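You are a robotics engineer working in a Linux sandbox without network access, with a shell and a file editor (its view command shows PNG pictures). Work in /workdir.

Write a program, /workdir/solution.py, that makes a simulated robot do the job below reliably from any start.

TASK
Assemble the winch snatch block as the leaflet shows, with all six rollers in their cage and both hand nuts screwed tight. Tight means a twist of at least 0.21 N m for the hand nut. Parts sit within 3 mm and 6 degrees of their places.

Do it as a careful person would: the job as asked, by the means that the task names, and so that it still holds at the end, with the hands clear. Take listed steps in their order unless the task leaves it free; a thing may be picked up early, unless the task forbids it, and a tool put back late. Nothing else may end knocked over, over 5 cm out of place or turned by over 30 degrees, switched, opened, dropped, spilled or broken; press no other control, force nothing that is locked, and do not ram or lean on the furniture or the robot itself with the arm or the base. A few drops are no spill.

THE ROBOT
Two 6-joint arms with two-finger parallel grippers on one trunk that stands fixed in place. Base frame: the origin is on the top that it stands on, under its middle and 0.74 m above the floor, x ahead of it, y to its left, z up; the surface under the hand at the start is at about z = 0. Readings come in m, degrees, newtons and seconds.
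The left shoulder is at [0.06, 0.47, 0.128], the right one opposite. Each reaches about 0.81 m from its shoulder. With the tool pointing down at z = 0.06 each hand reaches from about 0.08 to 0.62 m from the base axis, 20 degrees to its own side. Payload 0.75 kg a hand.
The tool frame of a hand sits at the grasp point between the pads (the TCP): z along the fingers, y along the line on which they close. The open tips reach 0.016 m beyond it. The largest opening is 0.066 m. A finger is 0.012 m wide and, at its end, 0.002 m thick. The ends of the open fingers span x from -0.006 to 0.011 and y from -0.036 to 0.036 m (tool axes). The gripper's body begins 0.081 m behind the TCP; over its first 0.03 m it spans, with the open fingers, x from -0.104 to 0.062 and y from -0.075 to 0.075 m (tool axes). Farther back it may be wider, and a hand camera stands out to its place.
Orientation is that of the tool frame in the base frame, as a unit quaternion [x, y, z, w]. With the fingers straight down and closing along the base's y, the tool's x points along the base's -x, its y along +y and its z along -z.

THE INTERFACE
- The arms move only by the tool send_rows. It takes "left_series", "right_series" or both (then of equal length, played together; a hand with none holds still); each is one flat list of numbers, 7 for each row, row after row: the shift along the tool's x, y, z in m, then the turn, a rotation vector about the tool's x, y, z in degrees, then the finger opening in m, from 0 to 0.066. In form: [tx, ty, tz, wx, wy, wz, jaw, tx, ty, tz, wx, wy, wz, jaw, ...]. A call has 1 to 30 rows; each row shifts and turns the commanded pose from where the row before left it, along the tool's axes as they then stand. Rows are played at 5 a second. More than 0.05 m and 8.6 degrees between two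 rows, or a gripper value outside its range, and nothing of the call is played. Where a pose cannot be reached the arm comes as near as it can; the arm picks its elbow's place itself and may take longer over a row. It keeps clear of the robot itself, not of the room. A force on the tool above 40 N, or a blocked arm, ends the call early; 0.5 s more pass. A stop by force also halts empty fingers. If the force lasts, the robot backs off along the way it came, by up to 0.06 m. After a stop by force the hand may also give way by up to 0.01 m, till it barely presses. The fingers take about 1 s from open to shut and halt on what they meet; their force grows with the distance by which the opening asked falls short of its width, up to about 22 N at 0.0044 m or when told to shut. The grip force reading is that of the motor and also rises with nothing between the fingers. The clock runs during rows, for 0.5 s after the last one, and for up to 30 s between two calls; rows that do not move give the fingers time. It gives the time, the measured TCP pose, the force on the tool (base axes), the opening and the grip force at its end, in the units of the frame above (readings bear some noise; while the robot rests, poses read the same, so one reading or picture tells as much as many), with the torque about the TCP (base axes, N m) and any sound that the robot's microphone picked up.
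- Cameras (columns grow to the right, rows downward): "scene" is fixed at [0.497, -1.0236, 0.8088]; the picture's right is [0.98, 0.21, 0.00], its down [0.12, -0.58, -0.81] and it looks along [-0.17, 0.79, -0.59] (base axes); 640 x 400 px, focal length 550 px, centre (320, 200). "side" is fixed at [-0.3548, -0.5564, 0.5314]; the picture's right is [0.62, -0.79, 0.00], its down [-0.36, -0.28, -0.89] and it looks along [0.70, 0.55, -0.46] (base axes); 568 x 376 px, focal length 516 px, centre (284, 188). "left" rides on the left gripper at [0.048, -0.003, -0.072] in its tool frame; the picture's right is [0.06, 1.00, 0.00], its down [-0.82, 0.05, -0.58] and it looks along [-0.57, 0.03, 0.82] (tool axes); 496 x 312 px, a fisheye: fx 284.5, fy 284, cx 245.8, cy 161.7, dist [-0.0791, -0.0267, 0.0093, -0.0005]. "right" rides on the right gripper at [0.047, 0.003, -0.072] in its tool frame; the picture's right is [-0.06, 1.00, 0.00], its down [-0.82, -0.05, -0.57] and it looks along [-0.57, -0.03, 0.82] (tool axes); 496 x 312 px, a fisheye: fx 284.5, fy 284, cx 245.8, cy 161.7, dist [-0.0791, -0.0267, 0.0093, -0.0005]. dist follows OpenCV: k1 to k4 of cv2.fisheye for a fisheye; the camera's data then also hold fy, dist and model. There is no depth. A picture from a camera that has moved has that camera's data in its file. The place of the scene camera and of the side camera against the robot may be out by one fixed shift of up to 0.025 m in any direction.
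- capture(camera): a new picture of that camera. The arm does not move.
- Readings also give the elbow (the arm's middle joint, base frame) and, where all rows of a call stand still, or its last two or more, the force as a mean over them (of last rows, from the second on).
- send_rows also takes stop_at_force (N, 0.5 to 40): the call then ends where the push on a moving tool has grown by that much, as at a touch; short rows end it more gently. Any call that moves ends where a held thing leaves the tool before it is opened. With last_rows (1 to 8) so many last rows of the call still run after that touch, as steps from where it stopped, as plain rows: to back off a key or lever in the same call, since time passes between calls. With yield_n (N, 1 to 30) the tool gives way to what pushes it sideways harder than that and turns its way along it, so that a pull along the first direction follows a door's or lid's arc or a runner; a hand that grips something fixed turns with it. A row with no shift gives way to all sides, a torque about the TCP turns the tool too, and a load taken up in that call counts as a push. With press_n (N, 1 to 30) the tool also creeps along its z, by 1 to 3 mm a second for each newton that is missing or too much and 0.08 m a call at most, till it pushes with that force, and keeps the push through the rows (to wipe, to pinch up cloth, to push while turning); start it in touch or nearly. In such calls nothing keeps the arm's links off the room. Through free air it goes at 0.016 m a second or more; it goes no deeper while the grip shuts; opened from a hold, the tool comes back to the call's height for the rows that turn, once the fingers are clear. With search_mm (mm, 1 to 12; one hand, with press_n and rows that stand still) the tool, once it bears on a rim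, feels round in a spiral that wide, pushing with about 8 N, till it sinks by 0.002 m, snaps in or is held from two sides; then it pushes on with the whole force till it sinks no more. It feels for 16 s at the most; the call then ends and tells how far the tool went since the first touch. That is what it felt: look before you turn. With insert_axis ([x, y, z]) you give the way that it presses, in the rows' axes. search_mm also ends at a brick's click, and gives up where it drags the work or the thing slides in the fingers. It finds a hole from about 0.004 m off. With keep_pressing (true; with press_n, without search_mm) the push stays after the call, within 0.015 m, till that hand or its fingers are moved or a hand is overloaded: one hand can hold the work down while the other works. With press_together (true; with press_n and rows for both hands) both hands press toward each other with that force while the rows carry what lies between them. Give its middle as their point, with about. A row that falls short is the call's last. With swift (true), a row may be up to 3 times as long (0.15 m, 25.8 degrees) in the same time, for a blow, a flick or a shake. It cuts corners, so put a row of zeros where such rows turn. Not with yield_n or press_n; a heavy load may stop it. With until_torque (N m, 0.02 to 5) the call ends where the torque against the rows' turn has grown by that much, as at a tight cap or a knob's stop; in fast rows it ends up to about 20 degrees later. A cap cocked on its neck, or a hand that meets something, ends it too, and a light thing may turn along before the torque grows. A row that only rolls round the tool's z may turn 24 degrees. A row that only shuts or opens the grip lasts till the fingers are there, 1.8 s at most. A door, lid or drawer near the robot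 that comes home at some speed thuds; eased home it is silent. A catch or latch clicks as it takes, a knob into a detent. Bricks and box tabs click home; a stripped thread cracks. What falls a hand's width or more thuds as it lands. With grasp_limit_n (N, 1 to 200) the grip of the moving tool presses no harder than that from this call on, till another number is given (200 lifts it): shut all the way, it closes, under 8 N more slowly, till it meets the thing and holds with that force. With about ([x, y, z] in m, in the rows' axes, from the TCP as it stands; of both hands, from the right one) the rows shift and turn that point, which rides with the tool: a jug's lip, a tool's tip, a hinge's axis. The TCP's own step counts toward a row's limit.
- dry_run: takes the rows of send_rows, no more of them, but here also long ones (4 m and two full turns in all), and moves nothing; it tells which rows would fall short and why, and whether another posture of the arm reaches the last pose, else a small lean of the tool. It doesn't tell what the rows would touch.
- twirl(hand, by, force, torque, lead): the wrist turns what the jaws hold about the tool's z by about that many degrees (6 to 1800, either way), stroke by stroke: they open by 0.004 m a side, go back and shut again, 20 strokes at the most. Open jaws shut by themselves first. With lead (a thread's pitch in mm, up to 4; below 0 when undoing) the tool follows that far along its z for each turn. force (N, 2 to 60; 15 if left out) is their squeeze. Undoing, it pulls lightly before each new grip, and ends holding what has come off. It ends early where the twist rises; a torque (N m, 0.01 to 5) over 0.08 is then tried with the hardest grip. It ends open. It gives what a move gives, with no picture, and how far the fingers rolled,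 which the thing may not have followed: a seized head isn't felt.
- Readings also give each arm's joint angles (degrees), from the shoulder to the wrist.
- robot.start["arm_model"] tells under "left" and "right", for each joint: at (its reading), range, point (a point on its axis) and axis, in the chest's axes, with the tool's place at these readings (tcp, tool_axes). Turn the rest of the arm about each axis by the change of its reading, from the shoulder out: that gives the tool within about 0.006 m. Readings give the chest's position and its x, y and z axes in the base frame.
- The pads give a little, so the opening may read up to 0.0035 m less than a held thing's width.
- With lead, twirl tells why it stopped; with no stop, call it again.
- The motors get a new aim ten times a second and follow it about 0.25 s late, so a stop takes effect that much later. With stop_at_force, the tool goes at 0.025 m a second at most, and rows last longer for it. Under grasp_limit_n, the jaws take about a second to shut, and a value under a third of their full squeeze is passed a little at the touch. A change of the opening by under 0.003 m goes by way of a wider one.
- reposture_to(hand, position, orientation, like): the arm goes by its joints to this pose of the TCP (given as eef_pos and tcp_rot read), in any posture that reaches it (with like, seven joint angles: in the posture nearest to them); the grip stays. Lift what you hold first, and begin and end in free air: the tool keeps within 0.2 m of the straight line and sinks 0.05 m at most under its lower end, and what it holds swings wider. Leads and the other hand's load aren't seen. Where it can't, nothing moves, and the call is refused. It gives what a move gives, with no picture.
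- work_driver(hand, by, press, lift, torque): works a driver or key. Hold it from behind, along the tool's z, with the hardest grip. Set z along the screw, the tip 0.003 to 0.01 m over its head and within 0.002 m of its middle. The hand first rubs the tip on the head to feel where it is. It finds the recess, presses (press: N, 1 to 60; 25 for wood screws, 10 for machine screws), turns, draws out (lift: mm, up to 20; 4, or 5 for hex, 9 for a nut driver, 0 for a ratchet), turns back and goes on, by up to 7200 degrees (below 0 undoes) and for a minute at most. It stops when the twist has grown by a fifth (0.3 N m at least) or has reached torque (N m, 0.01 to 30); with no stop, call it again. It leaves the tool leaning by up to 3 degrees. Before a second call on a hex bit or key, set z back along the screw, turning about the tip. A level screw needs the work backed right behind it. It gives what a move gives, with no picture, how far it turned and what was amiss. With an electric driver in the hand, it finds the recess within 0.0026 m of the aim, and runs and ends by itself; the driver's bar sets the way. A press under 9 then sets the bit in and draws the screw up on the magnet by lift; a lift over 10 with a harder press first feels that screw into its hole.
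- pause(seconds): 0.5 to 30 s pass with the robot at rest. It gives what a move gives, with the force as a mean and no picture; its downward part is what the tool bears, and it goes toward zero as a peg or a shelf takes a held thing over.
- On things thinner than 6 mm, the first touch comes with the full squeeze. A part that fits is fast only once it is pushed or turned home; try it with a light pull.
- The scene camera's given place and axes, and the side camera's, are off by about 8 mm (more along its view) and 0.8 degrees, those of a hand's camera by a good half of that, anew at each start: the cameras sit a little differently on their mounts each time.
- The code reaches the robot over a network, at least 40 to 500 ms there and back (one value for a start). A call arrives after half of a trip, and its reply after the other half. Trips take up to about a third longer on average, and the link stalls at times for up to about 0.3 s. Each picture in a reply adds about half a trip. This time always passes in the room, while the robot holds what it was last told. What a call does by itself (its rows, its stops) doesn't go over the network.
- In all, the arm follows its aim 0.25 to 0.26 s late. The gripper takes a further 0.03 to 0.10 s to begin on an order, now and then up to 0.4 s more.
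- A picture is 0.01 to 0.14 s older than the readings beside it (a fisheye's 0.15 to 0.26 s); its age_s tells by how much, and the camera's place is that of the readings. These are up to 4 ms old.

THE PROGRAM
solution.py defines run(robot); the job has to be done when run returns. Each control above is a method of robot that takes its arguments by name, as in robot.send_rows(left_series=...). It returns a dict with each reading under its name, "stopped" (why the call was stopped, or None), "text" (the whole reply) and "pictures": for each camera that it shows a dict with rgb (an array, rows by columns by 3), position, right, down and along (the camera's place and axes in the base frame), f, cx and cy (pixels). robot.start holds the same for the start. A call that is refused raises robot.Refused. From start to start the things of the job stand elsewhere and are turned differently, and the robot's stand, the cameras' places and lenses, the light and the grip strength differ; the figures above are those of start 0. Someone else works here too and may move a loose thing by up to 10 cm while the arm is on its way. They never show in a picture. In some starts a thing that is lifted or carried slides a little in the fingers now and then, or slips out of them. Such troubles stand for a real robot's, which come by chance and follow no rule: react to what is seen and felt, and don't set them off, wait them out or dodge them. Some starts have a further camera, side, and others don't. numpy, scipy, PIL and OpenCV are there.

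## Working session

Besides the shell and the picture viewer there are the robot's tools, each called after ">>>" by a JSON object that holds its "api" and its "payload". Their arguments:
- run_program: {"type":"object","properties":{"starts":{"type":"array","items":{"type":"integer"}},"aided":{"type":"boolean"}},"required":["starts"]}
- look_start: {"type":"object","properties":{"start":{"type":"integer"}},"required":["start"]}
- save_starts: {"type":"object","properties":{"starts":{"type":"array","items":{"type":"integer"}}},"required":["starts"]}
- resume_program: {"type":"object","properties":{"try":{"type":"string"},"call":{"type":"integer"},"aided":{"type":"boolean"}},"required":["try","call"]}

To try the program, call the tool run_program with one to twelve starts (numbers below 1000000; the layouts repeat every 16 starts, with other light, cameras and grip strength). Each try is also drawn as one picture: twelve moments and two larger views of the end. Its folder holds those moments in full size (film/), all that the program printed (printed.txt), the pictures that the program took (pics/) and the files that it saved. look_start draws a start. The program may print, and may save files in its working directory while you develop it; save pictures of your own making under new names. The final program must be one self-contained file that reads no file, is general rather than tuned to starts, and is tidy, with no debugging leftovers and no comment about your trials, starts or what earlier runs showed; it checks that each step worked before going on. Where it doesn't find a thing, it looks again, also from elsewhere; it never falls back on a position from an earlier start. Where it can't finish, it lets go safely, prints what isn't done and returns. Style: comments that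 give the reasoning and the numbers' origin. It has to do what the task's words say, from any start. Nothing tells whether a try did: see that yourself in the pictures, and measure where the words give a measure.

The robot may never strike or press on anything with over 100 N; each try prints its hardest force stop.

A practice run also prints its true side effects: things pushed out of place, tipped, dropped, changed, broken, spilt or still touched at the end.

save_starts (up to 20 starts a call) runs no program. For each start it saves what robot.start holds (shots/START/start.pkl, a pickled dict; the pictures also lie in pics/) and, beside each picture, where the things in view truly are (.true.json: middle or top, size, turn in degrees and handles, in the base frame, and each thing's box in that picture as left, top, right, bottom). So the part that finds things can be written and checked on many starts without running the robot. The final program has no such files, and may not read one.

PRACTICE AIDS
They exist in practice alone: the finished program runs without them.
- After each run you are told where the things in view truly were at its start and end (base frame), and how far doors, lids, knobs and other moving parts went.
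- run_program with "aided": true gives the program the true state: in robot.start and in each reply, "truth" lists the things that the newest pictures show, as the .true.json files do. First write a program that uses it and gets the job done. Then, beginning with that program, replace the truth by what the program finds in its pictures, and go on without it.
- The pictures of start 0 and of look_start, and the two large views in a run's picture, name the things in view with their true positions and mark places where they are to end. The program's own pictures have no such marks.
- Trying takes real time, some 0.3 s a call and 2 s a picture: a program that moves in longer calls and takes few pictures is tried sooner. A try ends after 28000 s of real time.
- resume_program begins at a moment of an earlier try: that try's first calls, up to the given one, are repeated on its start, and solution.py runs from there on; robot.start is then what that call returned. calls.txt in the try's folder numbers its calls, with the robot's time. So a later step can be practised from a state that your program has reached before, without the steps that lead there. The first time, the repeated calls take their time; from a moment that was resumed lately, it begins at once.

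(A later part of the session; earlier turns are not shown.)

```bash
cd /workdir; cat dev/src/40_fit.py dev/src/45_search.py dev/src/50_plan.py dev/src/60_bench.py
```

```text
# ------------------------------------------------------------- fitting parts to pictures

def spread(level=5.0, height=2.0, tilt=0.2, turn=10.0):
    """How far a pose may be off, as a twist; tilt and turn are given in degrees."""
    return np.array([level, level, height, tilt * DEG, tilt * DEG, turn * DEG])


def edge_equations(view, part, others, reach, pivot):
    """For each visible edge point: how far off it is found, how clearly, and how its
    picture moves with a twist of the part about the pivot."""
    points, pixels, normals = view.visible_outline(part, others)
    if not len(points):
        return np.zeros(0), np.zeros(0), np.zeros((0, 6))
    shifted = view.project(points + 0.01 * np.eye(3)[:, None])
    by_shift = ((shifted - pixels) * normals).sum(axis=-1).T / 0.01
    return (*view.find_edges(pixels, normals, reach),
            np.c_[by_shift, np.cross(points - pivot, by_shift)])


def robust_step(slopes, misses, weights, scale, stiffness, pull):
    """Least squares that discounts misses beyond "scale", tied to "pull" by a prior."""
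    step = np.zeros(len(pull))
    for widen in (3, 1.7, 1, 1):
        trust = weights / (1 + ((misses - slopes @ step) / (scale * widen)) ** 2)
        information = slopes.T @ (slopes * trust[:, None]) + stiffness
        step = np.linalg.solve(information, slopes.T @ (trust * misses) + stiffness @ pull)
    return step


def carry(parts, frame):
    """Gives the first part this pose, and takes the others along."""
    move = frame @ inverse(parts[0].pose)
    for part in parts[1:]:
        part.pose = move @ part.pose
    parts[0].pose = frame


def refine(part, views, freedom, others=(), reaches=(4, 2.5, 1.5), riders=()):
    """Fits a part's pose to the edges in the pictures; gives the share of edges found.

    Riders are parts that move with it, and whose edges count too.
    """
    expected, bodies = part.pose, [part, *riders]
    for reach in reaches:
        misses, clarity, slopes = map(np.concatenate, zip(
            *(edge_equations(view, body, others, reach, part.position)
              for view in views for body in bodies)))
        step = robust_step(slopes, misses, clarity, reach / 4, np.diag(freedom ** -2),
                           twist_between(part.pose, expected))
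        carry(bodies, nudged(part.pose, step))
    # An edge is found to within 0.8 pixels, and chamfers blur its place by 0.3 mm.
    leeway = np.hypot(0.8, 0.3 * length(slopes[:, :3]))
    found = clarity * np.exp(-((misses - slopes @ step) / leeway) ** 2)
    # A part of which little is in view cannot earn full support.
    part.support = found.sum() / max(len(found), 0.4 * len(part.shape.edges))
    part.evidence = found.sum() / (len(found) + len(part.shape.edges))
    return part.support


def edge_field(colours, grain, blur):
    """Each pixel's edge direction as a doubled-angle vector, of length 1 on a clear edge.

    Doubling the angle makes light-on-dark and dark-on-light alike, as steel requires.
    """
    smooth = cv2.GaussianBlur(colours, (0, 0), blur)
    gx, gy = (cv2.Sobel(smooth, cv2.CV_32F, *d, scale=1 / 8) for d in ((1, 0), (0, 1)))
    xx, yy, xy = (cv2.transform(a * b, np.ones((1, 3))) for a, b in ((gx, gx), (gy, gy), (gx, gy)))
    return np.dstack([xx - yy, 2 * xy]) / (xx + yy + np.float32(2 * grain / blur) ** 2)[..., None]


def doubled(normals):
    return np.c_[normals[:, 0] ** 2 - normals[:, 1] ** 2, 2 * normals[:, 0] * normals[:, 1]]


def shift_scores(view, points, normals, shifts, blur, clear=1):
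    """How well an outline matches the picture's edges after each of these shifts in space."""
    field = edge_field(view.colours.astype(np.float32) / LEVELS, view.grain, blur)
    found = sample(field * np.atleast_3d(np.float32(clear)), view.project(points + shifts[:, None]))
    return (found * doubled(normals)).sum(axis=(1, 2))


def lattice(extents, step):
    return np.array(list(itertools.product(
        *(step * np.arange(-(extent // step), extent // step + 1) for extent in extents))))


# -------------------------------------------------------------------------- calibration

def fit_mount(arm, views):
    """Finds where the camera sits from the outline of the fingers in its own pictures."""
    def outlines():
        return [(v, *v.outline(finger_edges(v.opening), v.hand)) for v in views]

    def shift_fingers(shift):
        arm.mount = pose(-shift) @ arm.mount
        for view in views:
            view.place()

    for extent, step, blur in ((13, 1.6, 3.5), (2, 0.5, 1.5)):
        shifts = lattice([extent] * 3, step)
        shift_fingers(shifts[np.argmax(sum(
            shift_scores(view, points[::2], normals[::2], shifts @ view.hand[:3, :3].T, blur)
            for view, points, _, normals in outlines()[::2]))])
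    for reach in (3, 2):
        equations = []
        for view, points, pixels, normals in outlines():
            shifted = view.project(points + 0.01 * view.hand[:3, :3].T[:, None])
            equations.append((((shifted - pixels) * normals).sum(axis=-1).T / 0.01,
                              *view.find_edges(pixels, normals, reach)))
        slopes, misses, clarity = map(np.concatenate, zip(*equations))
        shift_fingers(robust_step(slopes, misses, clarity, 0.5, np.eye(3), np.zeros(3)))


def camera_twists(view, arms):
    """How the camera moves, about the base's origin, with each error term of the arms."""
    errors = view.arm.linkage.errors
    moves = [view.camera_with(errors + step) @ inverse(view.camera)
             for step in 1e-4 * np.eye(len(errors))]
    own = np.array([twist_between(np.eye(4), move) for move in moves]).T / 1e-4
    return np.hstack([own * (arm is view.arm) for arm in arms])


def amend_errors(arms, views, step):
    for arm, own in zip(arms, np.split(step, len(arms))):
        planned = arm.linkage.readings_at(arm.plan)
        arm.linkage.errors = arm.linkage.errors + own
        arm.plan = arm.linkage.true_pose(planned)
    for view in views:
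        view.place()


def matching_spots(views, z, reach):
    """Spots on the bench that two pictures both show: their indices and the two positions."""
    scale, half, plans = 2, 7, []
    for view in views:
        image = np.zeros((*BENCH[1, ::-1] // scale, 4), np.uint8)
        window, colours, valid = view.plan(BENCH, z, scale)
        image[window] = np.dstack([np.clip(colours * 0.4 + (-50, 128, 128), 0, 255), valid])
        plans.append(image)
    reach //= scale
    border = half + reach
    for i, image in enumerate(plans):
        inner = cv2.erode(image[..., 3], np.ones((2 * half + 1,) * 2, np.uint8))
        inner = np.pad(inner[border:-border, border:-border], border) * open_bench(BENCH, scale)
        corners = cv2.goodFeaturesToTrack(image[..., 0], 30, 0.01, half, mask=inner, blockSize=5)
        for x, y in [] if corners is None else corners[:, 0].astype(int):
            patch = image[y - half:y + half + 1, x - half:x + half + 1, :3]
            for j in (j for j, other in enumerate(plans) if j != i and other[y, x, 3]):
                near = plans[j][y - border:y + border + 1, x - border:x + border + 1]
                likeness = cv2.matchTemplate(near[..., :3], patch, cv2.TM_CCOEFF_NORMED)
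                _, peak, _, (u, v) = cv2.minMaxLoc(likeness)
                if (peak > 0.8 and 0 < min(u, v) and max(u, v) < 2 * reach
                        and near[v:v + 2 * half, u:u + 2 * half, 3].all()):
                    fine = [(c - a) / (2 * (2 * peak - a - c) + 1e-9)
                            for a, _, c in (likeness[v, u - 1:u + 2], likeness[v - 1:v + 2, u])]
                    spots = np.array([(x, y), np.add((x + u - reach, y + v - reach), fine)])
                    yield (i, j), BENCH[0] + scale * spots


def calibrate_roughly(arms, views):
    """Sets the arms' error terms so that all pictures agree about the bench."""
    z = 12   # the usual height of a spot: most lie on parts and tray rims
    for reach in (44, 16, 8):
        twists = [camera_twists(view, arms) for view in views]
        slopes, misses = [], []
        for pair, spots in matching_spots(views, z, reach):
            moves, leans = [], []
            for k, point in zip(pair, np.c_[spots, (z, z)]):
                sight = point - views[k].camera[:3, 3]
                move = twists[k][:3] + np.cross(twists[k][3:].T, point).T
                leans.append(sight[:2] / sight[2])
                moves.append(move[:2] - np.outer(leans[-1], move[2]))
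            # A spot's height is known to some 7 mm only, which blurs it along the parallax.
            parallax = leans[0] - leans[1]
            along = parallax / length(parallax)
            axes = np.array([along / np.hypot(1, 7 * length(parallax)), along[::-1] * (1, -1)])
            slopes.extend(axes @ (moves[0] - moves[1]))
            misses.extend(axes @ (spots[1] - spots[0]))
        if len(misses) < 100:
            raise Setback("the hand cameras' pictures do not match up")
        step = robust_step(np.array(slopes), np.array(misses), 0.5, reach / 12,
                           np.diag(np.tile(ERROR_SPREAD, len(arms)) ** -2),
                           -np.concatenate([arm.linkage.errors for arm in arms]))
        amend_errors(arms, views, step)


def calibrate_finely(arms, scenes, reaches=(3, 2, 1.5)):
    """Fits the error terms together with the parts' poses; a scene is (views, parts).

    That the parts rest level, at known heights, fixes the hands' tilt and height.
    """
    sightings = [(part, views, parts) for views, parts in scenes for part in parts]
    twists = {view: camera_twists(view, arms) for views, _ in scenes for view in views}
    spreads = [ERROR_SPREAD] * len(arms) + [spread(20, 0.5 + np.ptp(part.levels), 0.1)
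                                            for part, *_ in sightings]
    stiffness, terms = np.diag(np.concatenate(spreads) ** -2), len(ERROR_SPREAD) * len(arms)
    for reach in reaches:
        equations, pull = [], [-arm.linkage.errors for arm in arms]
        for k, (part, views, others) in enumerate(sightings):
            pull.append(twist_between(part.pose, resting_pose(part)))
            for view in views:
                misses, clarity, by_twist = edge_equations(view, part, others, reach, part.position)
                shift, turn = twists[view][:3], twists[view][3:]
                slopes = np.zeros((len(misses), len(stiffness)))
                slopes[:, :terms] = -by_twist @ np.r_[shift + np.cross(turn.T, part.position).T, turn]
                slopes[:, terms + 6 * k:terms + 6 * k + 6] = by_twist
                equations.append((slopes, misses, clarity))
        slopes, misses, clarity = map(np.concatenate, zip(*equations))
        # Neighbouring edge points share their errors, hence the low weight.
        step = robust_step(slopes, misses, 0.3 * clarity, reach / 4, stiffness, np.concatenate(pull))
        amend_errors(arms, twists, step[:terms])
        for (part, *_), twist in zip(sightings, step[terms:].reshape(-1, 6)):
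            part.pose = nudged(part.pose, twist)


def resting_pose(part):
    """The part's pose made level and put at the nearest height that it can rest at."""
    level = min(part.levels, key=lambda z: abs(z - part.position[2]))
    return pose((*part.position[:2], level), rot_z(yaw_of(part.pose)))
# ------------------------------------------------------------------ searching for parts

class Search:
    """Looks for parts in an area, in several pictures at once.

    Laid onto the plane of a part's top face, the pictures agree on that face's rim,
    while stains, shadows and reflections fall apart and fade in the mean.
    """

    def __init__(self, views, area=BENCH):
        self.views, self.area, self.fields = views, np.array(area).astype(int), {}

    def field(self, z):
        z = 2 * round(z / 2)
        if z not in self.fields:
            total = np.zeros((*self.area[1, ::-1], 2), np.float32)
            count = np.full((*self.area[1, ::-1], 1), 0.5, np.float32)   # one picture is weak proof
            for view in self.views:
                window, colours, valid = view.plan(self.area, z)
                total[window] += edge_field(colours, view.grain, 0.9) * valid[..., None]
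                count[window] += valid[..., None]
            self.fields[z] = (total / count * 127).astype(np.int8)
        return self.fields[z].astype(np.float32) / 127

    def likeness(self, edges, level):
        """A map of how well these edges match, for each place of their origin."""
        spots, normals = seen_from_above(edges)
        half = int(abs(spots).max()) + 2
        result = 0
        for z in np.unique(edges[:, 2]):
            kernel, chosen = np.zeros((2 * half + 1, 2 * half + 1, 2), np.float32), edges[:, 2] == z
            x, y = np.round(spots[chosen] + half).astype(int).T
            np.add.at(kernel, (y, x), doubled(normals[chosen]) / len(edges))
            field = self.field(level + z)
            result = result + sum(cv2.filter2D(field[..., i], -1, kernel[..., i],
                                               borderType=cv2.BORDER_CONSTANT) for i in (0, 1))
        return result

    def best_turn(self, shape, position):
        turns = np.arange(0, shape.period + 1e-3, 1.5 / shape.radius)
        scores = np.zeros(len(turns))
        for z in np.unique(shape.top_view[:, 2]):
            field, edges = self.field(position[2] + z), shape.top_view[shape.top_view[:, 2] == z]
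            for i, turn in enumerate(turns):
                spots, normals = seen_from_above(turned(edges, turn))
                found = sample(field, [spots + position[:2] - self.area[0]])[0]
                scores[i] += (found * doubled(normals)).sum()
        return turns[scores.argmax()]

    def guesses(self, shape, known):
        """Likely poses, best first, away from the parts that are known to be elsewhere."""
        maps = np.array([np.max([self.likeness(edges, level) for edges in shape.patterns], axis=0)
                         for level in shape.levels])
        best = maps.max(axis=0) * open_bench(self.area)
        while best.max() > 0.12:
            y, x = np.unravel_index(best.argmax(), best.shape)
            cv2.circle(best, (int(x), int(y)), max(8, int(shape.tubes[0, 3] / 2)), 0, -1)
            position = np.r_[self.area[0] + (x, y), shape.levels[maps[:, y, x].argmax()]]
            if not any(part.covers(position, 4) for part in known):
                yield pose(position, rot_z(self.best_turn(shape, position) if shape.period else 0))

    def find(self, shape, count, known=(), height=1.5, doubts=()):
        """Up to so many parts of this shape, the best supported first.

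        Each of the doubts is a place where a match is less to be believed.
        """
        candidates, found, fallen = [], [], shape is not shape.upright
        for guess in itertools.islice(self.guesses(shape, known), 2 * count + (10 if fallen else 3)):
            part = Part(shape, guess)
            views = [view for view in self.views if view.faces(part.position, shape.radius)]
            if not views:
                continue
            refine(part, views, spread(3, height), known)
            part.evidence -= 0.1 * sum(length((place - part.position)[:2]) < 8 for place in doubts)
            if fallen:
                # A lying part mirrors the bench and has a faint outline, but it glints: its
                # novelty is 40 or more, where that of a stain or a rim is about 10.
                novelty = np.median([view.novelty(part) for view in views])
                part.evidence += min((novelty - 20) / 150, 0.2)
            candidates.append(part)
        for part in sorted(candidates, key=lambda part: -part.evidence):
            if not any(other.covers(part.position, 4) for other in found):
                found.append(part)
        return found[:count]
# ----------------------------------------------------------------- grips and clearances

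def grip(z, width, at=(0, 0), yaws=range(0, 360, 15)):
    """Hand poses in a part's frame that close on so much width, with the tips at height z."""
    return width, [pose((*at, z), rot_z(yaw * DEG)) for yaw in yaws]


def turning_grip(z, width, yaws):
    """The same with the part on the wrist's axis, which is not quite the fingertips' middle."""
    return width, [hold @ pose((-HAND[0, 3], 0, 0)) for hold in grip(z, width, yaws=yaws)[1]]


GRIPS = {
    # The cheek is gripped along its length, so that its weight cannot swivel it.
    UPPER_CHEEK: grip(7, 18, KNOB, (90, 270)),
    # A washer overhangs its riser; where it lies flat, the floor limits the depth.
    WASHER: grip(-2.5, 56),
    # The sheave is wider than the jaws. Gripped deeper, the inner finger would foul the stud.
    SHEAVE: (26, [turn @ pose((0, side * 41.8, 0)) for turn in grip(10, 0)[1] for side in (-1, 1)]),
    # These three end up flush in the sheave's bore, so they are held by their tops.
    RACE: grip(10, 32),
    CAGE: grip(12.5, 56, yaws=range(0, 360, 60)),
    ROLLER: grip(10.5, 12),
    BUSH: grip(15, 24.4),
    EYE: grip(4, 18, (31, 0), (0, 180)),
    NUT: turning_grip(3, 30, range(0, 360, 45)),
}
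GRIPS.update({lying: grip(lying.height / 2 - 3, GRIPS[shape][0], yaws=(0, 180))
              for shape, lying in LYING.items()})
TRAVEL = 105   # fingertip height that carries any part clear over the studs, sag included


@functools.lru_cache(64)
def hand_points(opening):
    """Points on the fingers, and on the gripper's body with its camera, in the hand frame."""
    sections = np.array([np.interp(np.r_[0:12:2, 12:54:4, 64, 82], FINGER[:, 0], column)
                         for column in FINGER.T]).T
    fingers = [(x, side * (opening / 2 + y), z) for z, x0, x1, y0, y1 in sections for side in (-1, 1)
               for x in np.linspace(x0, x1, 5) for y in np.linspace(y0, y1, 2 + int(z / 15))]
    body = itertools.product((-65, 0, 60, 110), (-75, -25, 25, 75), (92, 132, 172))
    return np.array([*fingers, *body])


def clearance(points, parts, cap=8.0):
    """How near the points come to the parts or the furniture; beyond the cap all is alike."""
    least = min(cap, furniture_distance(points).min())
    for part in parts:
        near = ((length(points[:, :2] - part.position[:2]) < part.shape.radius + cap)
                & (points[:, 2] < part.position[2] + part.shape.height + cap))
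        if near.any():
            least = min(least, part.distance(points[near]).min())
    return least


def rating(arm, hand, openings, parts):
    """How good a pose is to work in, lower being better; infinite if it will not do."""
    if not (arm.linkage.reaches(hand) and arm.linkage.reaches(raised(hand, 45))):
        return np.inf
    room = min(clearance(apply(hand, hand_points(opening)), parts) for opening in openings)
    if room < 0.3:
        return np.inf
    stretch = 45 * DEG / (arm.linkage.readings_at(hand)[2] - arm.linkage.crank)
    return 12 / (room + 1) + arm.polar(hand)[3] ** 2 / 3 + tilt_of(hand) / (4 * DEG) + stretch ** 3
# ---------------------------------------------------------------------------- the bench

# Hand stations (x, y, yaw, lean) 180 mm up, from which the cameras see every reachable
# place about three times. The wide spread of turns is what the calibration needs.
SURVEY = {
    "left": [(450, 350, -90, 30), (450, 245, -170, 15), (270, 175, -150, 15), (210, 175, -180, 30),
             (240, 105, -120, 30), (210, 35, 0, 30), (450, 70, 90, 30), (330, 315, 60, 30),
             (300, 315, 90, 15)],
    "right": [(300, -315, -60, 30), (480, -280, -60, 15), (390, -210, -30, 15), (180, -210, 0, 30),
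              (180, -35, 0, 30), (240, -35, 120, 15), (240, -105, 120, 30), (270, -175, 150, 15),
              (420, -35, 180, 30), (590, -255, 170, 30), (420, -245, 90, 15), (480, -315, 90, 30),
              (360, -315, 90, 30)],
}
KIT = {LOWER_CHEEK: 1, UPPER_CHEEK: 1, SHEAVE: 1, WASHER: 2, EYE: 1, CAGE: 1, RACE: 1, NUT: 2,
       BUSH: 1, ROLLER: 6}   # large before small, as large parts have roller-like details
SEEN = 0.35   # parts get a support of 0.5 to 0.9, chance matches of that size 0.1 to 0.3
FAINT = 0.2   # glare or shade can bring a part that is known to be there down to about 0.28


class Bench:
    """What lies where, and moving the arms among it."""

    def __init__(self, robot):
        self.robot = robot
        self.arms = [Arm(robot, side) for side in SURVEY]
        self.trays, self.loose = [], []
        self.block = []      # the assembled parts, from the lower cheek on
        self.scenes = []     # the pictures and parts that the calibration rests on
        self.doubts = []     # places where something has only looked like a part
        self.setbacks = 0    # in the task at hand
        self.dice = np.random.default_rng(0)

    def whim(self):
        """A random cost that grows with each setback, so that no attempt just repeats the last."""
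        return self.dice.uniform(0, 3 * min(self.setbacks, 3))

    def others(self, part=None):
        return [other for other in self.trays + self.loose + self.block if other is not part]

    def nearest_arm(self, place):
        return min(self.arms, key=lambda arm: arm.polar(place)[0])

    def floor(self, position):
        """Height of the bench or tray under a place."""
        return 4 * any(tray.distance([*position[:2], tray.position[2]]) < 0 for tray in self.trays)

    def route(self, arm, goal):
        """A path up, across and down to the goal, and whether it is known to be clear."""
        up, over = (raised(hand, max(0, TRAVEL - hand[2, 3])) for hand in (arm.plan, goal))
        # If the camera's bracket would brush something, the hand turns at mid-reach instead.
        detour = [arm.from_polar(380, np.clip(bearing, -55 * DEG, 55 * DEG), z + 20, roll)
                  for _, bearing, z, roll, *_ in map(arm.polar, (up, over))]
        for stations in ([up, over], [up, *detour, over]):
            path = arm.way([*stations, goal], 25 if arm.load else 35)
            room = min(clearance(apply(hand, hand_points(OPEN)), ()) for hand in path[2:-2] or path)
            if room > 0 and arm.admits(path):
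                return path, True
        return path, False

    def travel(self, arm, goal):
        """Takes the hand to the goal, with the other arm out of the way."""
        for other in self.arms:
            if other is not arm and abs(other.polar(other.hand)[1]) > 8 * DEG:
                self.park(other)
        arm.lead = np.zeros(2)
        arm.follow(self.route(arm, goal)[0], rest=2)

    def park(self, arm):
        arm.follow(self.route(arm, arm.from_polar(300, 0, 200, 0))[0])

    def allowed(self, arm, hand):
        """Whether the robot would let the hand go to this pose."""
        return arm.admits(self.route(arm, hand)[0])

    def survey(self, turn=0):
        views = []
        for arm in self.arms:
            for x, y, yaw, lean in SURVEY[arm.side]:
                self.travel(arm, pose((x, y, 180), rot_z((yaw + turn) * DEG) @ rot_y(lean * DEG)))
                views.append(arm.look())
        return views

    def look_round(self, place):
        """A search in pictures from above a place, which reach some 120 mm beyond it."""
        arm = self.nearest_arm(place)
        radius, bearing = arm.polar(place)[:2]
        views = []
        for roll in np.array([-144, -72, 0, 72, 144]) * DEG:
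            stations = (arm.from_polar(np.clip(radius, 220, 500) - back, bearing, 150, roll)
                        @ pose((-25, 0, 0)) for back in range(0, 120, 20))
            for hand in stations:
                room = clearance(apply(hand, hand_points(OPEN)), ())
                if arm.linkage.reaches(hand) and room > 5 and self.allowed(arm, hand):
                    self.travel(arm, hand)
                    views.append(arm.look())
                    break
        return Search(views, (place[:2, 3] - 160, (320, 320)))

    def restock(self, search, height=2, least=SEEN):
        """Adds those of the missing parts that the search shows, upright or fallen over."""
        sockets = [apply(pose(tray.position, rot_z(wrap(yaw_of(tray.pose), np.pi))), place)
                   for tray in self.trays for place in HOLDERS]
        for shape in (*KIT, *LYING.values()):
            known = self.loose + self.block
            missing = KIT[shape.upright] - sum(part.shape.upright is shape.upright for part in known)
            if missing:
                found = search.find(shape, missing, known, height, self.doubts + sockets)
                self.loose += [part for part in found if part.evidence > least]
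                for part in found:
                    note("found", part, [], part.evidence)

    def take_stock(self):
        """Calibrates both arms on a survey, and finds the trays and the parts in it."""
        views = self.survey(self.whim())
        for arm in self.arms:
            fit_mount(arm, [view for view in views if view.arm is arm])
        calibrate_roughly(self.arms, views)
        # The parts that are found serve to calibrate better, which makes a second search surer.
        for height in (6, 2):
            search = Search(views)
            self.trays, self.loose = search.find(TRAY, 2, height=height), []
            self.restock(search, height)
            self.scenes = [(views, self.landmarks(self.loose, 1.5 * height))]
            if len(self.scenes[0][1]) < 5:
                raise Setback("too few parts are to be seen")
            calibrate_finely(self.arms, self.scenes)
        if self.loose[0].shape is not LOWER_CHEEK:
            raise Setback("the lower cheek is not to be seen")
        self.block = [self.loose.pop(0)]

    def landmarks(self, parts, tolerance):
        """Copies of the parts that rest level at a plausible height."""
        result = []
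        for part in map(copy.copy, parts):
            floor = self.floor(part.position)
            part.levels = [z for z in {floor, *part.shape.levels} if (z == floor or floor and z > 4)
                           and abs(z - part.position[2]) < tolerance]
            if part.levels and part.shape is not EYE:
                result.append(part)
        return result
```

```bash
cd /workdir; cat dev/src/70_handle.py; cat dev/h_base.py dev/h_asm.py
```

```text
# ----------------------------------------------------------------------- handling parts

# How far the hand can lean over the bench, towards its camera and away from it.
STEEPEST = np.array([-50, 34]) * DEG
# A leaning hand reaches 3.7 mm farther for each degree.
FERRY_LEANS = np.array([0, -12, 12, -24, 24, 34]) * DEG


def locate(parts, view, others, extent, height=0):
    """Shifts parts, as one, to where the picture shows them best."""
    points, _, normals = map(np.concatenate, zip(*(view.visible_outline(p, others) for p in parts)))
    if len(points):
        shifts = lattice((extent, extent, height), 0.7)
        scores = shift_scores(view, points, normals, shifts, 1.5, view.clear)
        carry(parts, pose(shifts[scores.argmax()]) @ parts[0].pose)


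def turns(period):
    """A full circle of turns in steps of this period; with none, in steps of 15 degrees."""
    return [pose(axes=rot_z(a)) for a in np.arange(0, 2 * np.pi - 1e-6, period or 15 * DEG)]


class Grip(NamedTuple):
    cost: float
    arm: Arm
    hold: np.ndarray   # the hand's pose in the part's frame
    opening: float     # of the fingers on their way in


class Handler(Bench):
    """Picks parts up and sets them down."""

    def __init__(self, robot):
        super().__init__(robot)
        self.handled = None   # the loose part that a setback would leave in an unknown place

    def best_allowed(self, arm, options):
        """The cheapest of these (cost, hand pose, ...) that the robot allows, if any."""
        usable = sorted((option for option in options if option[0] < np.inf), key=first)
        return next((option for option in usable if self.allowed(arm, option[1])), None)

    def first_allowed(self, part, grips):
        return next((grip for grip in grips if self.allowed(grip.arm, part.pose @ grip.hold)), None)

    def grips(self, part, arms, leans=(0,)):
        """The grips that there is room for, best first."""
        width, holds = GRIPS[part.shape]
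        lowest, result = self.floor(part.position) + 0.3 - part.position[2], []
        for arm, hold, lean in itertools.product(arms, holds, leans):
            # A bore that lies beyond the fingertips is seen too much aslant to be aimed well.
            drawback = max(0, inverse(hold)[0, 3]) / 5 + self.whim()
            hold = hold @ pose((0, 0, 2), rot_y(lean)) @ pose((0, 0, -2))
            hold[2, 3] = max(hold[2, 3], lowest + 5 * abs(np.sin(lean)))
            for play in (14, 7):
                opening = min(width + play, OPEN)
                cost = rating(arm, part.pose @ hold, (width, opening), self.others(part))
                result.append(Grip(cost + 7 / play + drawback, arm, hold, opening))
        return sorted((grip for grip in result if grip.cost < np.inf), key=first)

    def placings(self, arm, part, hold, place):
        """The hand poses that bring a part to a place, in any of its like turns, with their costs."""
        hands = [place @ turn @ hold for turn in turns(part.shape.period)]
        opening = GRIPS[part.shape][0] + 5
        return [(rating(arm, raised(hand, 4), (opening,), self.others(part)) + self.whim(), hand)
                for hand in hands]

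    def close_on(self, arm, part, hand, width):
        """Lowers the open fingers round a part and shuts them."""
        opening = arm.jaw
        if arm.lower(hand) > 2.5:
            raise Setback(f"the fingers met something on their way round the {part.shape.name}")
        arm.fingers(0)
        if not arm.grips(width):
            arm.fingers(opening)
            self.doubts.append(part.position)
            raise Setback(f"the fingers did not close on the {part.shape.name}")

    def pick(self, part, grip):
        _, arm, hold, opening = grip
        note("pick", part, [], arm.side, grip.cost, arm.polar(part.pose @ hold)[0], tilt_of(hold) / DEG)
        self.handled, others = part, self.others(part)

        def sight(extent):
            view = arm.look()
            locate([part], view, others, extent)
            refine(part, [view], spread(3, 0.7, 1.5 if part.shape is EYE else 0.2), others)
            note("sighted", part, [view], view.novelty(part))
            if part.support < (SEEN if part.shape is part.shape.upright else FAINT):
                self.doubts.append(part.position)
                raise Setback(f"the {part.shape.name} is not where it was")

        # One picture shows the whole part, and a second shows it from just above.
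        arm.jaw = OPEN
        self.travel(arm, raised(part.pose @ hold, 45 + min(part.shape.radius, 60)))
        sight(5)
        arm.approach(raised(part.pose @ hold, min(part.shape.height - hold[2, 3] + 8, 22)))
        sight(2.5)
        arm.fingers(opening)
        self.close_on(arm, part, part.pose @ hold, GRIPS[part.shape][0])
        held = inverse(arm.hand) @ part.pose
        # The fingers have centred the part between them.
        arm.load, arm.held = part, pose((0, -apply(held, hold[:3, 3])[1], 0)) @ held
        note("closed", None, [], pz(arm.held), arm.opening)
        arm.rise(25)

    def release(self, arm, play=8):
        part = arm.load
        part.pose, arm.load = arm.hand @ arm.held, None
        arm.fingers(GRIPS[part.shape][0] + play)
        arm.rise(45)

    def free_places(self, part, taker, obstacles):
        """Random poses on the bare bench with room for the part, and their cost; best first."""
        spots = self.dice.uniform((100, -440, 0), (500, 440, 0), (6000, 3))
        grip_point = GRIPS[part.shape][1][0][:2, 3] * bool(part.shape.period)
        places = np.array([pose(spot, rot_z(self.dice.uniform(0, 2 * np.pi))) for spot in spots])
        places = places @ pose((*-grip_point, 0))
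        room = np.inf
        for x, y, _, radius, *_ in part.shape.tubes:
            centres = (places @ (x, y, 2, 1))[:, :3]
            nearest = np.min([other.distance(centres + (0, 0, other.position[2]))
                              for other in obstacles], axis=0)
            room = np.minimum(room, np.minimum(nearest, furniture_distance(centres) - 20) - radius)
        reach = length((spots - taker.linkage.shoulder)[:, :2])
        costs = ((reach - 400) / 100) ** 4 + 60 / np.clip(room, 1, 40)
        return [(costs[i], places[i]) for i in np.argsort(costs) if room[i] > 8]

    def set_down(self, arm, taker, reserved=()):
        """Stands the held part on the bench, where the taking arm can get at it."""
        part, hold = arm.load, inverse(arm.held)
        # A part that was picked up lying stays some degrees aslant, and rocks upright when let go.
        lean = np.arctan2(-hold[2, 0], hold[2, 2])
        hold = hold @ pose(axes=rot_y(np.clip(lean, *STEEPEST) - lean))
        hold[2, 3] = max(hold[2, 3], 0)
        openings, obstacles = (GRIPS[part.shape][0] + 8,), [*self.others(part), *reserved]
        options = ((cost + rating(arm, place @ hold, openings, obstacles), place @ hold)
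                   for cost, place in self.free_places(part, taker, obstacles))
        best = self.best_allowed(arm, itertools.islice((o for o in options if o[0] < np.inf), 40))
        if not best:
            raise Setback(f"there is no room to set the {part.shape.name} down")
        self.travel(arm, raised(best[1], 45))
        left = arm.lower(raised(best[1], -8), pace=3, free=30)
        self.release(arm)
        note("setdown", part, [], left - 8)
        part.pose = pose((*part.position[:2], 0), rot_z(yaw_of(part.pose)))

    def relocate(self, part, taker, reserved=()):
        """Stands a part upright in a handier place; the taking arm does so itself if it can."""
        fallen = part.shape is not part.shape.upright
        # A lying part is taken with the hand leaning one way and stood up with it leaning the other.
        for leans, arms in itertools.product((STEEPEST[1:], STEEPEST[:1]) if fallen else [FERRY_LEANS],
                                             ([taker], self.arms)):
            grip = self.first_allowed(part, self.grips(part, arms, leans))
            if grip:
                break
        else:
            raise Setback(f"there is no way to grip the {part.shape.name}")
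        self.pick(part, grip)
        if fallen:
            ends = (grip.arm.held @ turn @ part.shape.tipped for turn in turns(np.pi))
            grip.arm.held, part.shape = min(ends, key=tilt_of), part.shape.upright
        self.set_down(grip.arm, taker, reserved)

    def through_grips(self, part, place, leans):
        """The grips that serve both for picking the part up and at the place, best first."""
        result, placing = [], {}
        for grip in self.grips(part, self.arms, leans):
            # Grips that differ only by a turn of the part into itself place it alike.
            kind = (grip.arm, *inverse(grip.hold)[:3, 2:].round(1).flat)
            if kind not in placing:
                placing[kind] = min(map(first, self.placings(grip.arm, part, grip.hold, place)))
            result.append(grip._replace(cost=grip.cost + placing[kind]))
        return sorted((grip for grip in result if grip.cost < np.inf), key=first)

    def fetch(self, part, place, leans):
        """Picks the part up with a hand that can bring it to the place, and gives that arm.

        If no hand can do both with ease, or the part has fallen over, it is relocated first.
        """
        for bearable in (20, 28, 36, np.inf):
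            if part.shape is part.shape.upright:
                grips = self.through_grips(part, place, leans)
                grip = self.first_allowed(part, [grip for grip in grips if grip.cost < bearable])
                if grip:
                    self.pick(part, grip)
                    return grip.arm
            self.relocate(part, self.nearest_arm(place))
        raise Setback(f"no hand can bring the {part.shape.name} to its place")
import pickle, sys, time, types, os
np.set_printoptions(precision=2,suppress=True,linewidth=200)
LOG=open('log.txt','w',buffering=1); NPIC=[0]; CALLS=[0]
_vi=View.__init__
def _vinit(self,arm,picture):
    _vi(self,arm,picture); self.n=NPIC[0]; NPIC[0]+=1; self.png=cv2.imencode('.png',np.ascontiguousarray(picture['rgb'][...,::-1]))[1]
    pickle.dump(dict(side=arm.side,reply={k:v for k,v in arm.reply.items() if k not in('pictures','text')},pic={k:v for k,v in picture.items() if k!='rgb'},png=self.png,errors=arm.linkage.errors,mount=arm.mount),open(f'view{self.n:03d}.pkl','wb'))
View.__init__=_vinit
def fmt(x):
    if isinstance(x,(float,np.floating)): return f'{x:.2f}'
    if isinstance(x,(list,tuple,np.ndarray)): return '['+' '.join(f'{v:.1f}' if isinstance(v,(float,np.floating)) else fmt(v) for v in x)+']'
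    return str(x)
def pz(f): return fmt(f[:3,3])+fmt(np.r_[rotvec(f[:3,:3]@rot_z(-yaw_of(f)))[:2],yaw_of(f)]/DEG)
NOTES=[]
def note(what,part,views,*more):
    parts=[] if part is None else part if isinstance(part,list) else [part]
    t=f'c{CALLS[0]} {what} '+(f'v{views[-1].n} ' if views else '')
    for p in parts[:1]: t+=f'{p.shape.name} s{p.support:.2f} {pz(p.pose)} '+(f'inhand {pz(inverse(views[-1].hand)@p.pose)} ' if views and what in('closed','fit','lifted','held') else '')
    print(t+' '.join(map(fmt,more)),file=LOG)
    NOTES.append((CALLS[0],what,[v.n for v in views],[(p.shape.name,p.pose.copy()) for p in parts])); pickle.dump(NOTES,open('notes.pkl','wb'))
class Counting:
    def __init__(s,r): s.r=r; s.start=r.start; s.Refused=r.Refused
    def __getattr__(s,n):
        f=getattr(s.r,n)
        def g(**k):
            CALLS[0]+=1; r=f(**k)
            if n=='dry_run':
                if "body" in r['text']: print(f'c{CALLS[0]} dry',r['text'][:120],file=LOG)
                return r
            if n=='capture' and 'truth' in r: pickle.dump(r['truth'],open(f'truth{NPIC[0]:03d}.pkl','wb'))
            if r.get('stopped') or 'out of reach' in r.get('text','') or n=='twirl' or 'sound' in r.get('text','').lower() or 'heard' in r.get('text','').lower():
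                print(f'c{CALLS[0]} !!',n,r.get('stopped'),'|',' / '.join(l for l in r['text'].split('\n') if not l.startswith(('left_','right_','chest')))[:500],file=LOG)
            return r
        return g
SHAPES={v.name:v for v in list(globals().values()) if isinstance(v,Shape)}
for v in LYING.values(): v.name='lying '+v.name; SHAPES[v.name]=v
def save_state(b,tag):
    P=lambda L:[(p.shape.name,p.pose,p.support,p.evidence) for p in L]
    d=dict(arms=[({k:v for k,v in a.__dict__.items() if k not in('robot','linkage','reply','load')},a.linkage.__dict__) for a in b.arms],trays=P(b.trays),loose=P(b.loose),block=P(b.block),calls=CALLS[0],npic=NPIC[0])
    pickle.dump(d,open(f'state_{tag}.pkl','wb')); print(f'c{CALLS[0]} STATE {tag} cpu {time.process_time():.0f}',file=LOG)
def load_state(cls,robot,path):
    d=pickle.load(open(path,'rb')); b=cls.__new__(cls); b.robot=robot; b.arms=[]; b.scenes=[]; b.doubts=[]; b.setbacks=0; b.handled=None; b.dice=np.random.default_rng(0); CALLS[0]=d['calls']; NPIC[0]=d['npic']
    for ad,ld in d['arms']:
        a=Arm.__new__(Arm); a.__dict__.update(ad); a.robot=robot; a.load=None; a.linkage=Linkage.__new__(Linkage); a.linkage.__dict__.update(ld); a.reply={}; b.arms.append(a)
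    for k in('trays','loose','block'):
        L=[]
        for n,f,su,ev in d[k]: p=Part(SHAPES[n],f); p.support=su; p.evidence=ev; L.append(p)
        setattr(b,k,L)
    return b
real_run=run
def run(robot):
    import traceback
    try: main(robot)
    except Exception: traceback.print_exc(file=LOG); print('HARNESS CAUGHT',traceback.format_exc().split('\n')[-2])
TRACE=open('trace.pkl','wb',buffering=0); _sd=Arm._play
def _send2(self,aims,**k):
    try: _sd(self,aims,**k)
    finally: pickle.dump((CALLS[0],self.side,self.linkage.joints(self.aim),self.q,self.hand,self.reply[self.side+'_wrist_force'],self.opening,bool(self.load)),TRACE)
Arm._play=_send2
_ps=Assembler.persist; NT=[0]
def _persist(self,task):
    _ps(self,task); save_state(self,'stock' if not NT[0] else f't{NT[0]}'); NT[0]+=1
Assembler.persist=_persist
def main(robot):
    pickle.dump(robot.start,open('start.pkl','wb'))
    real_run(Counting(robot))
```

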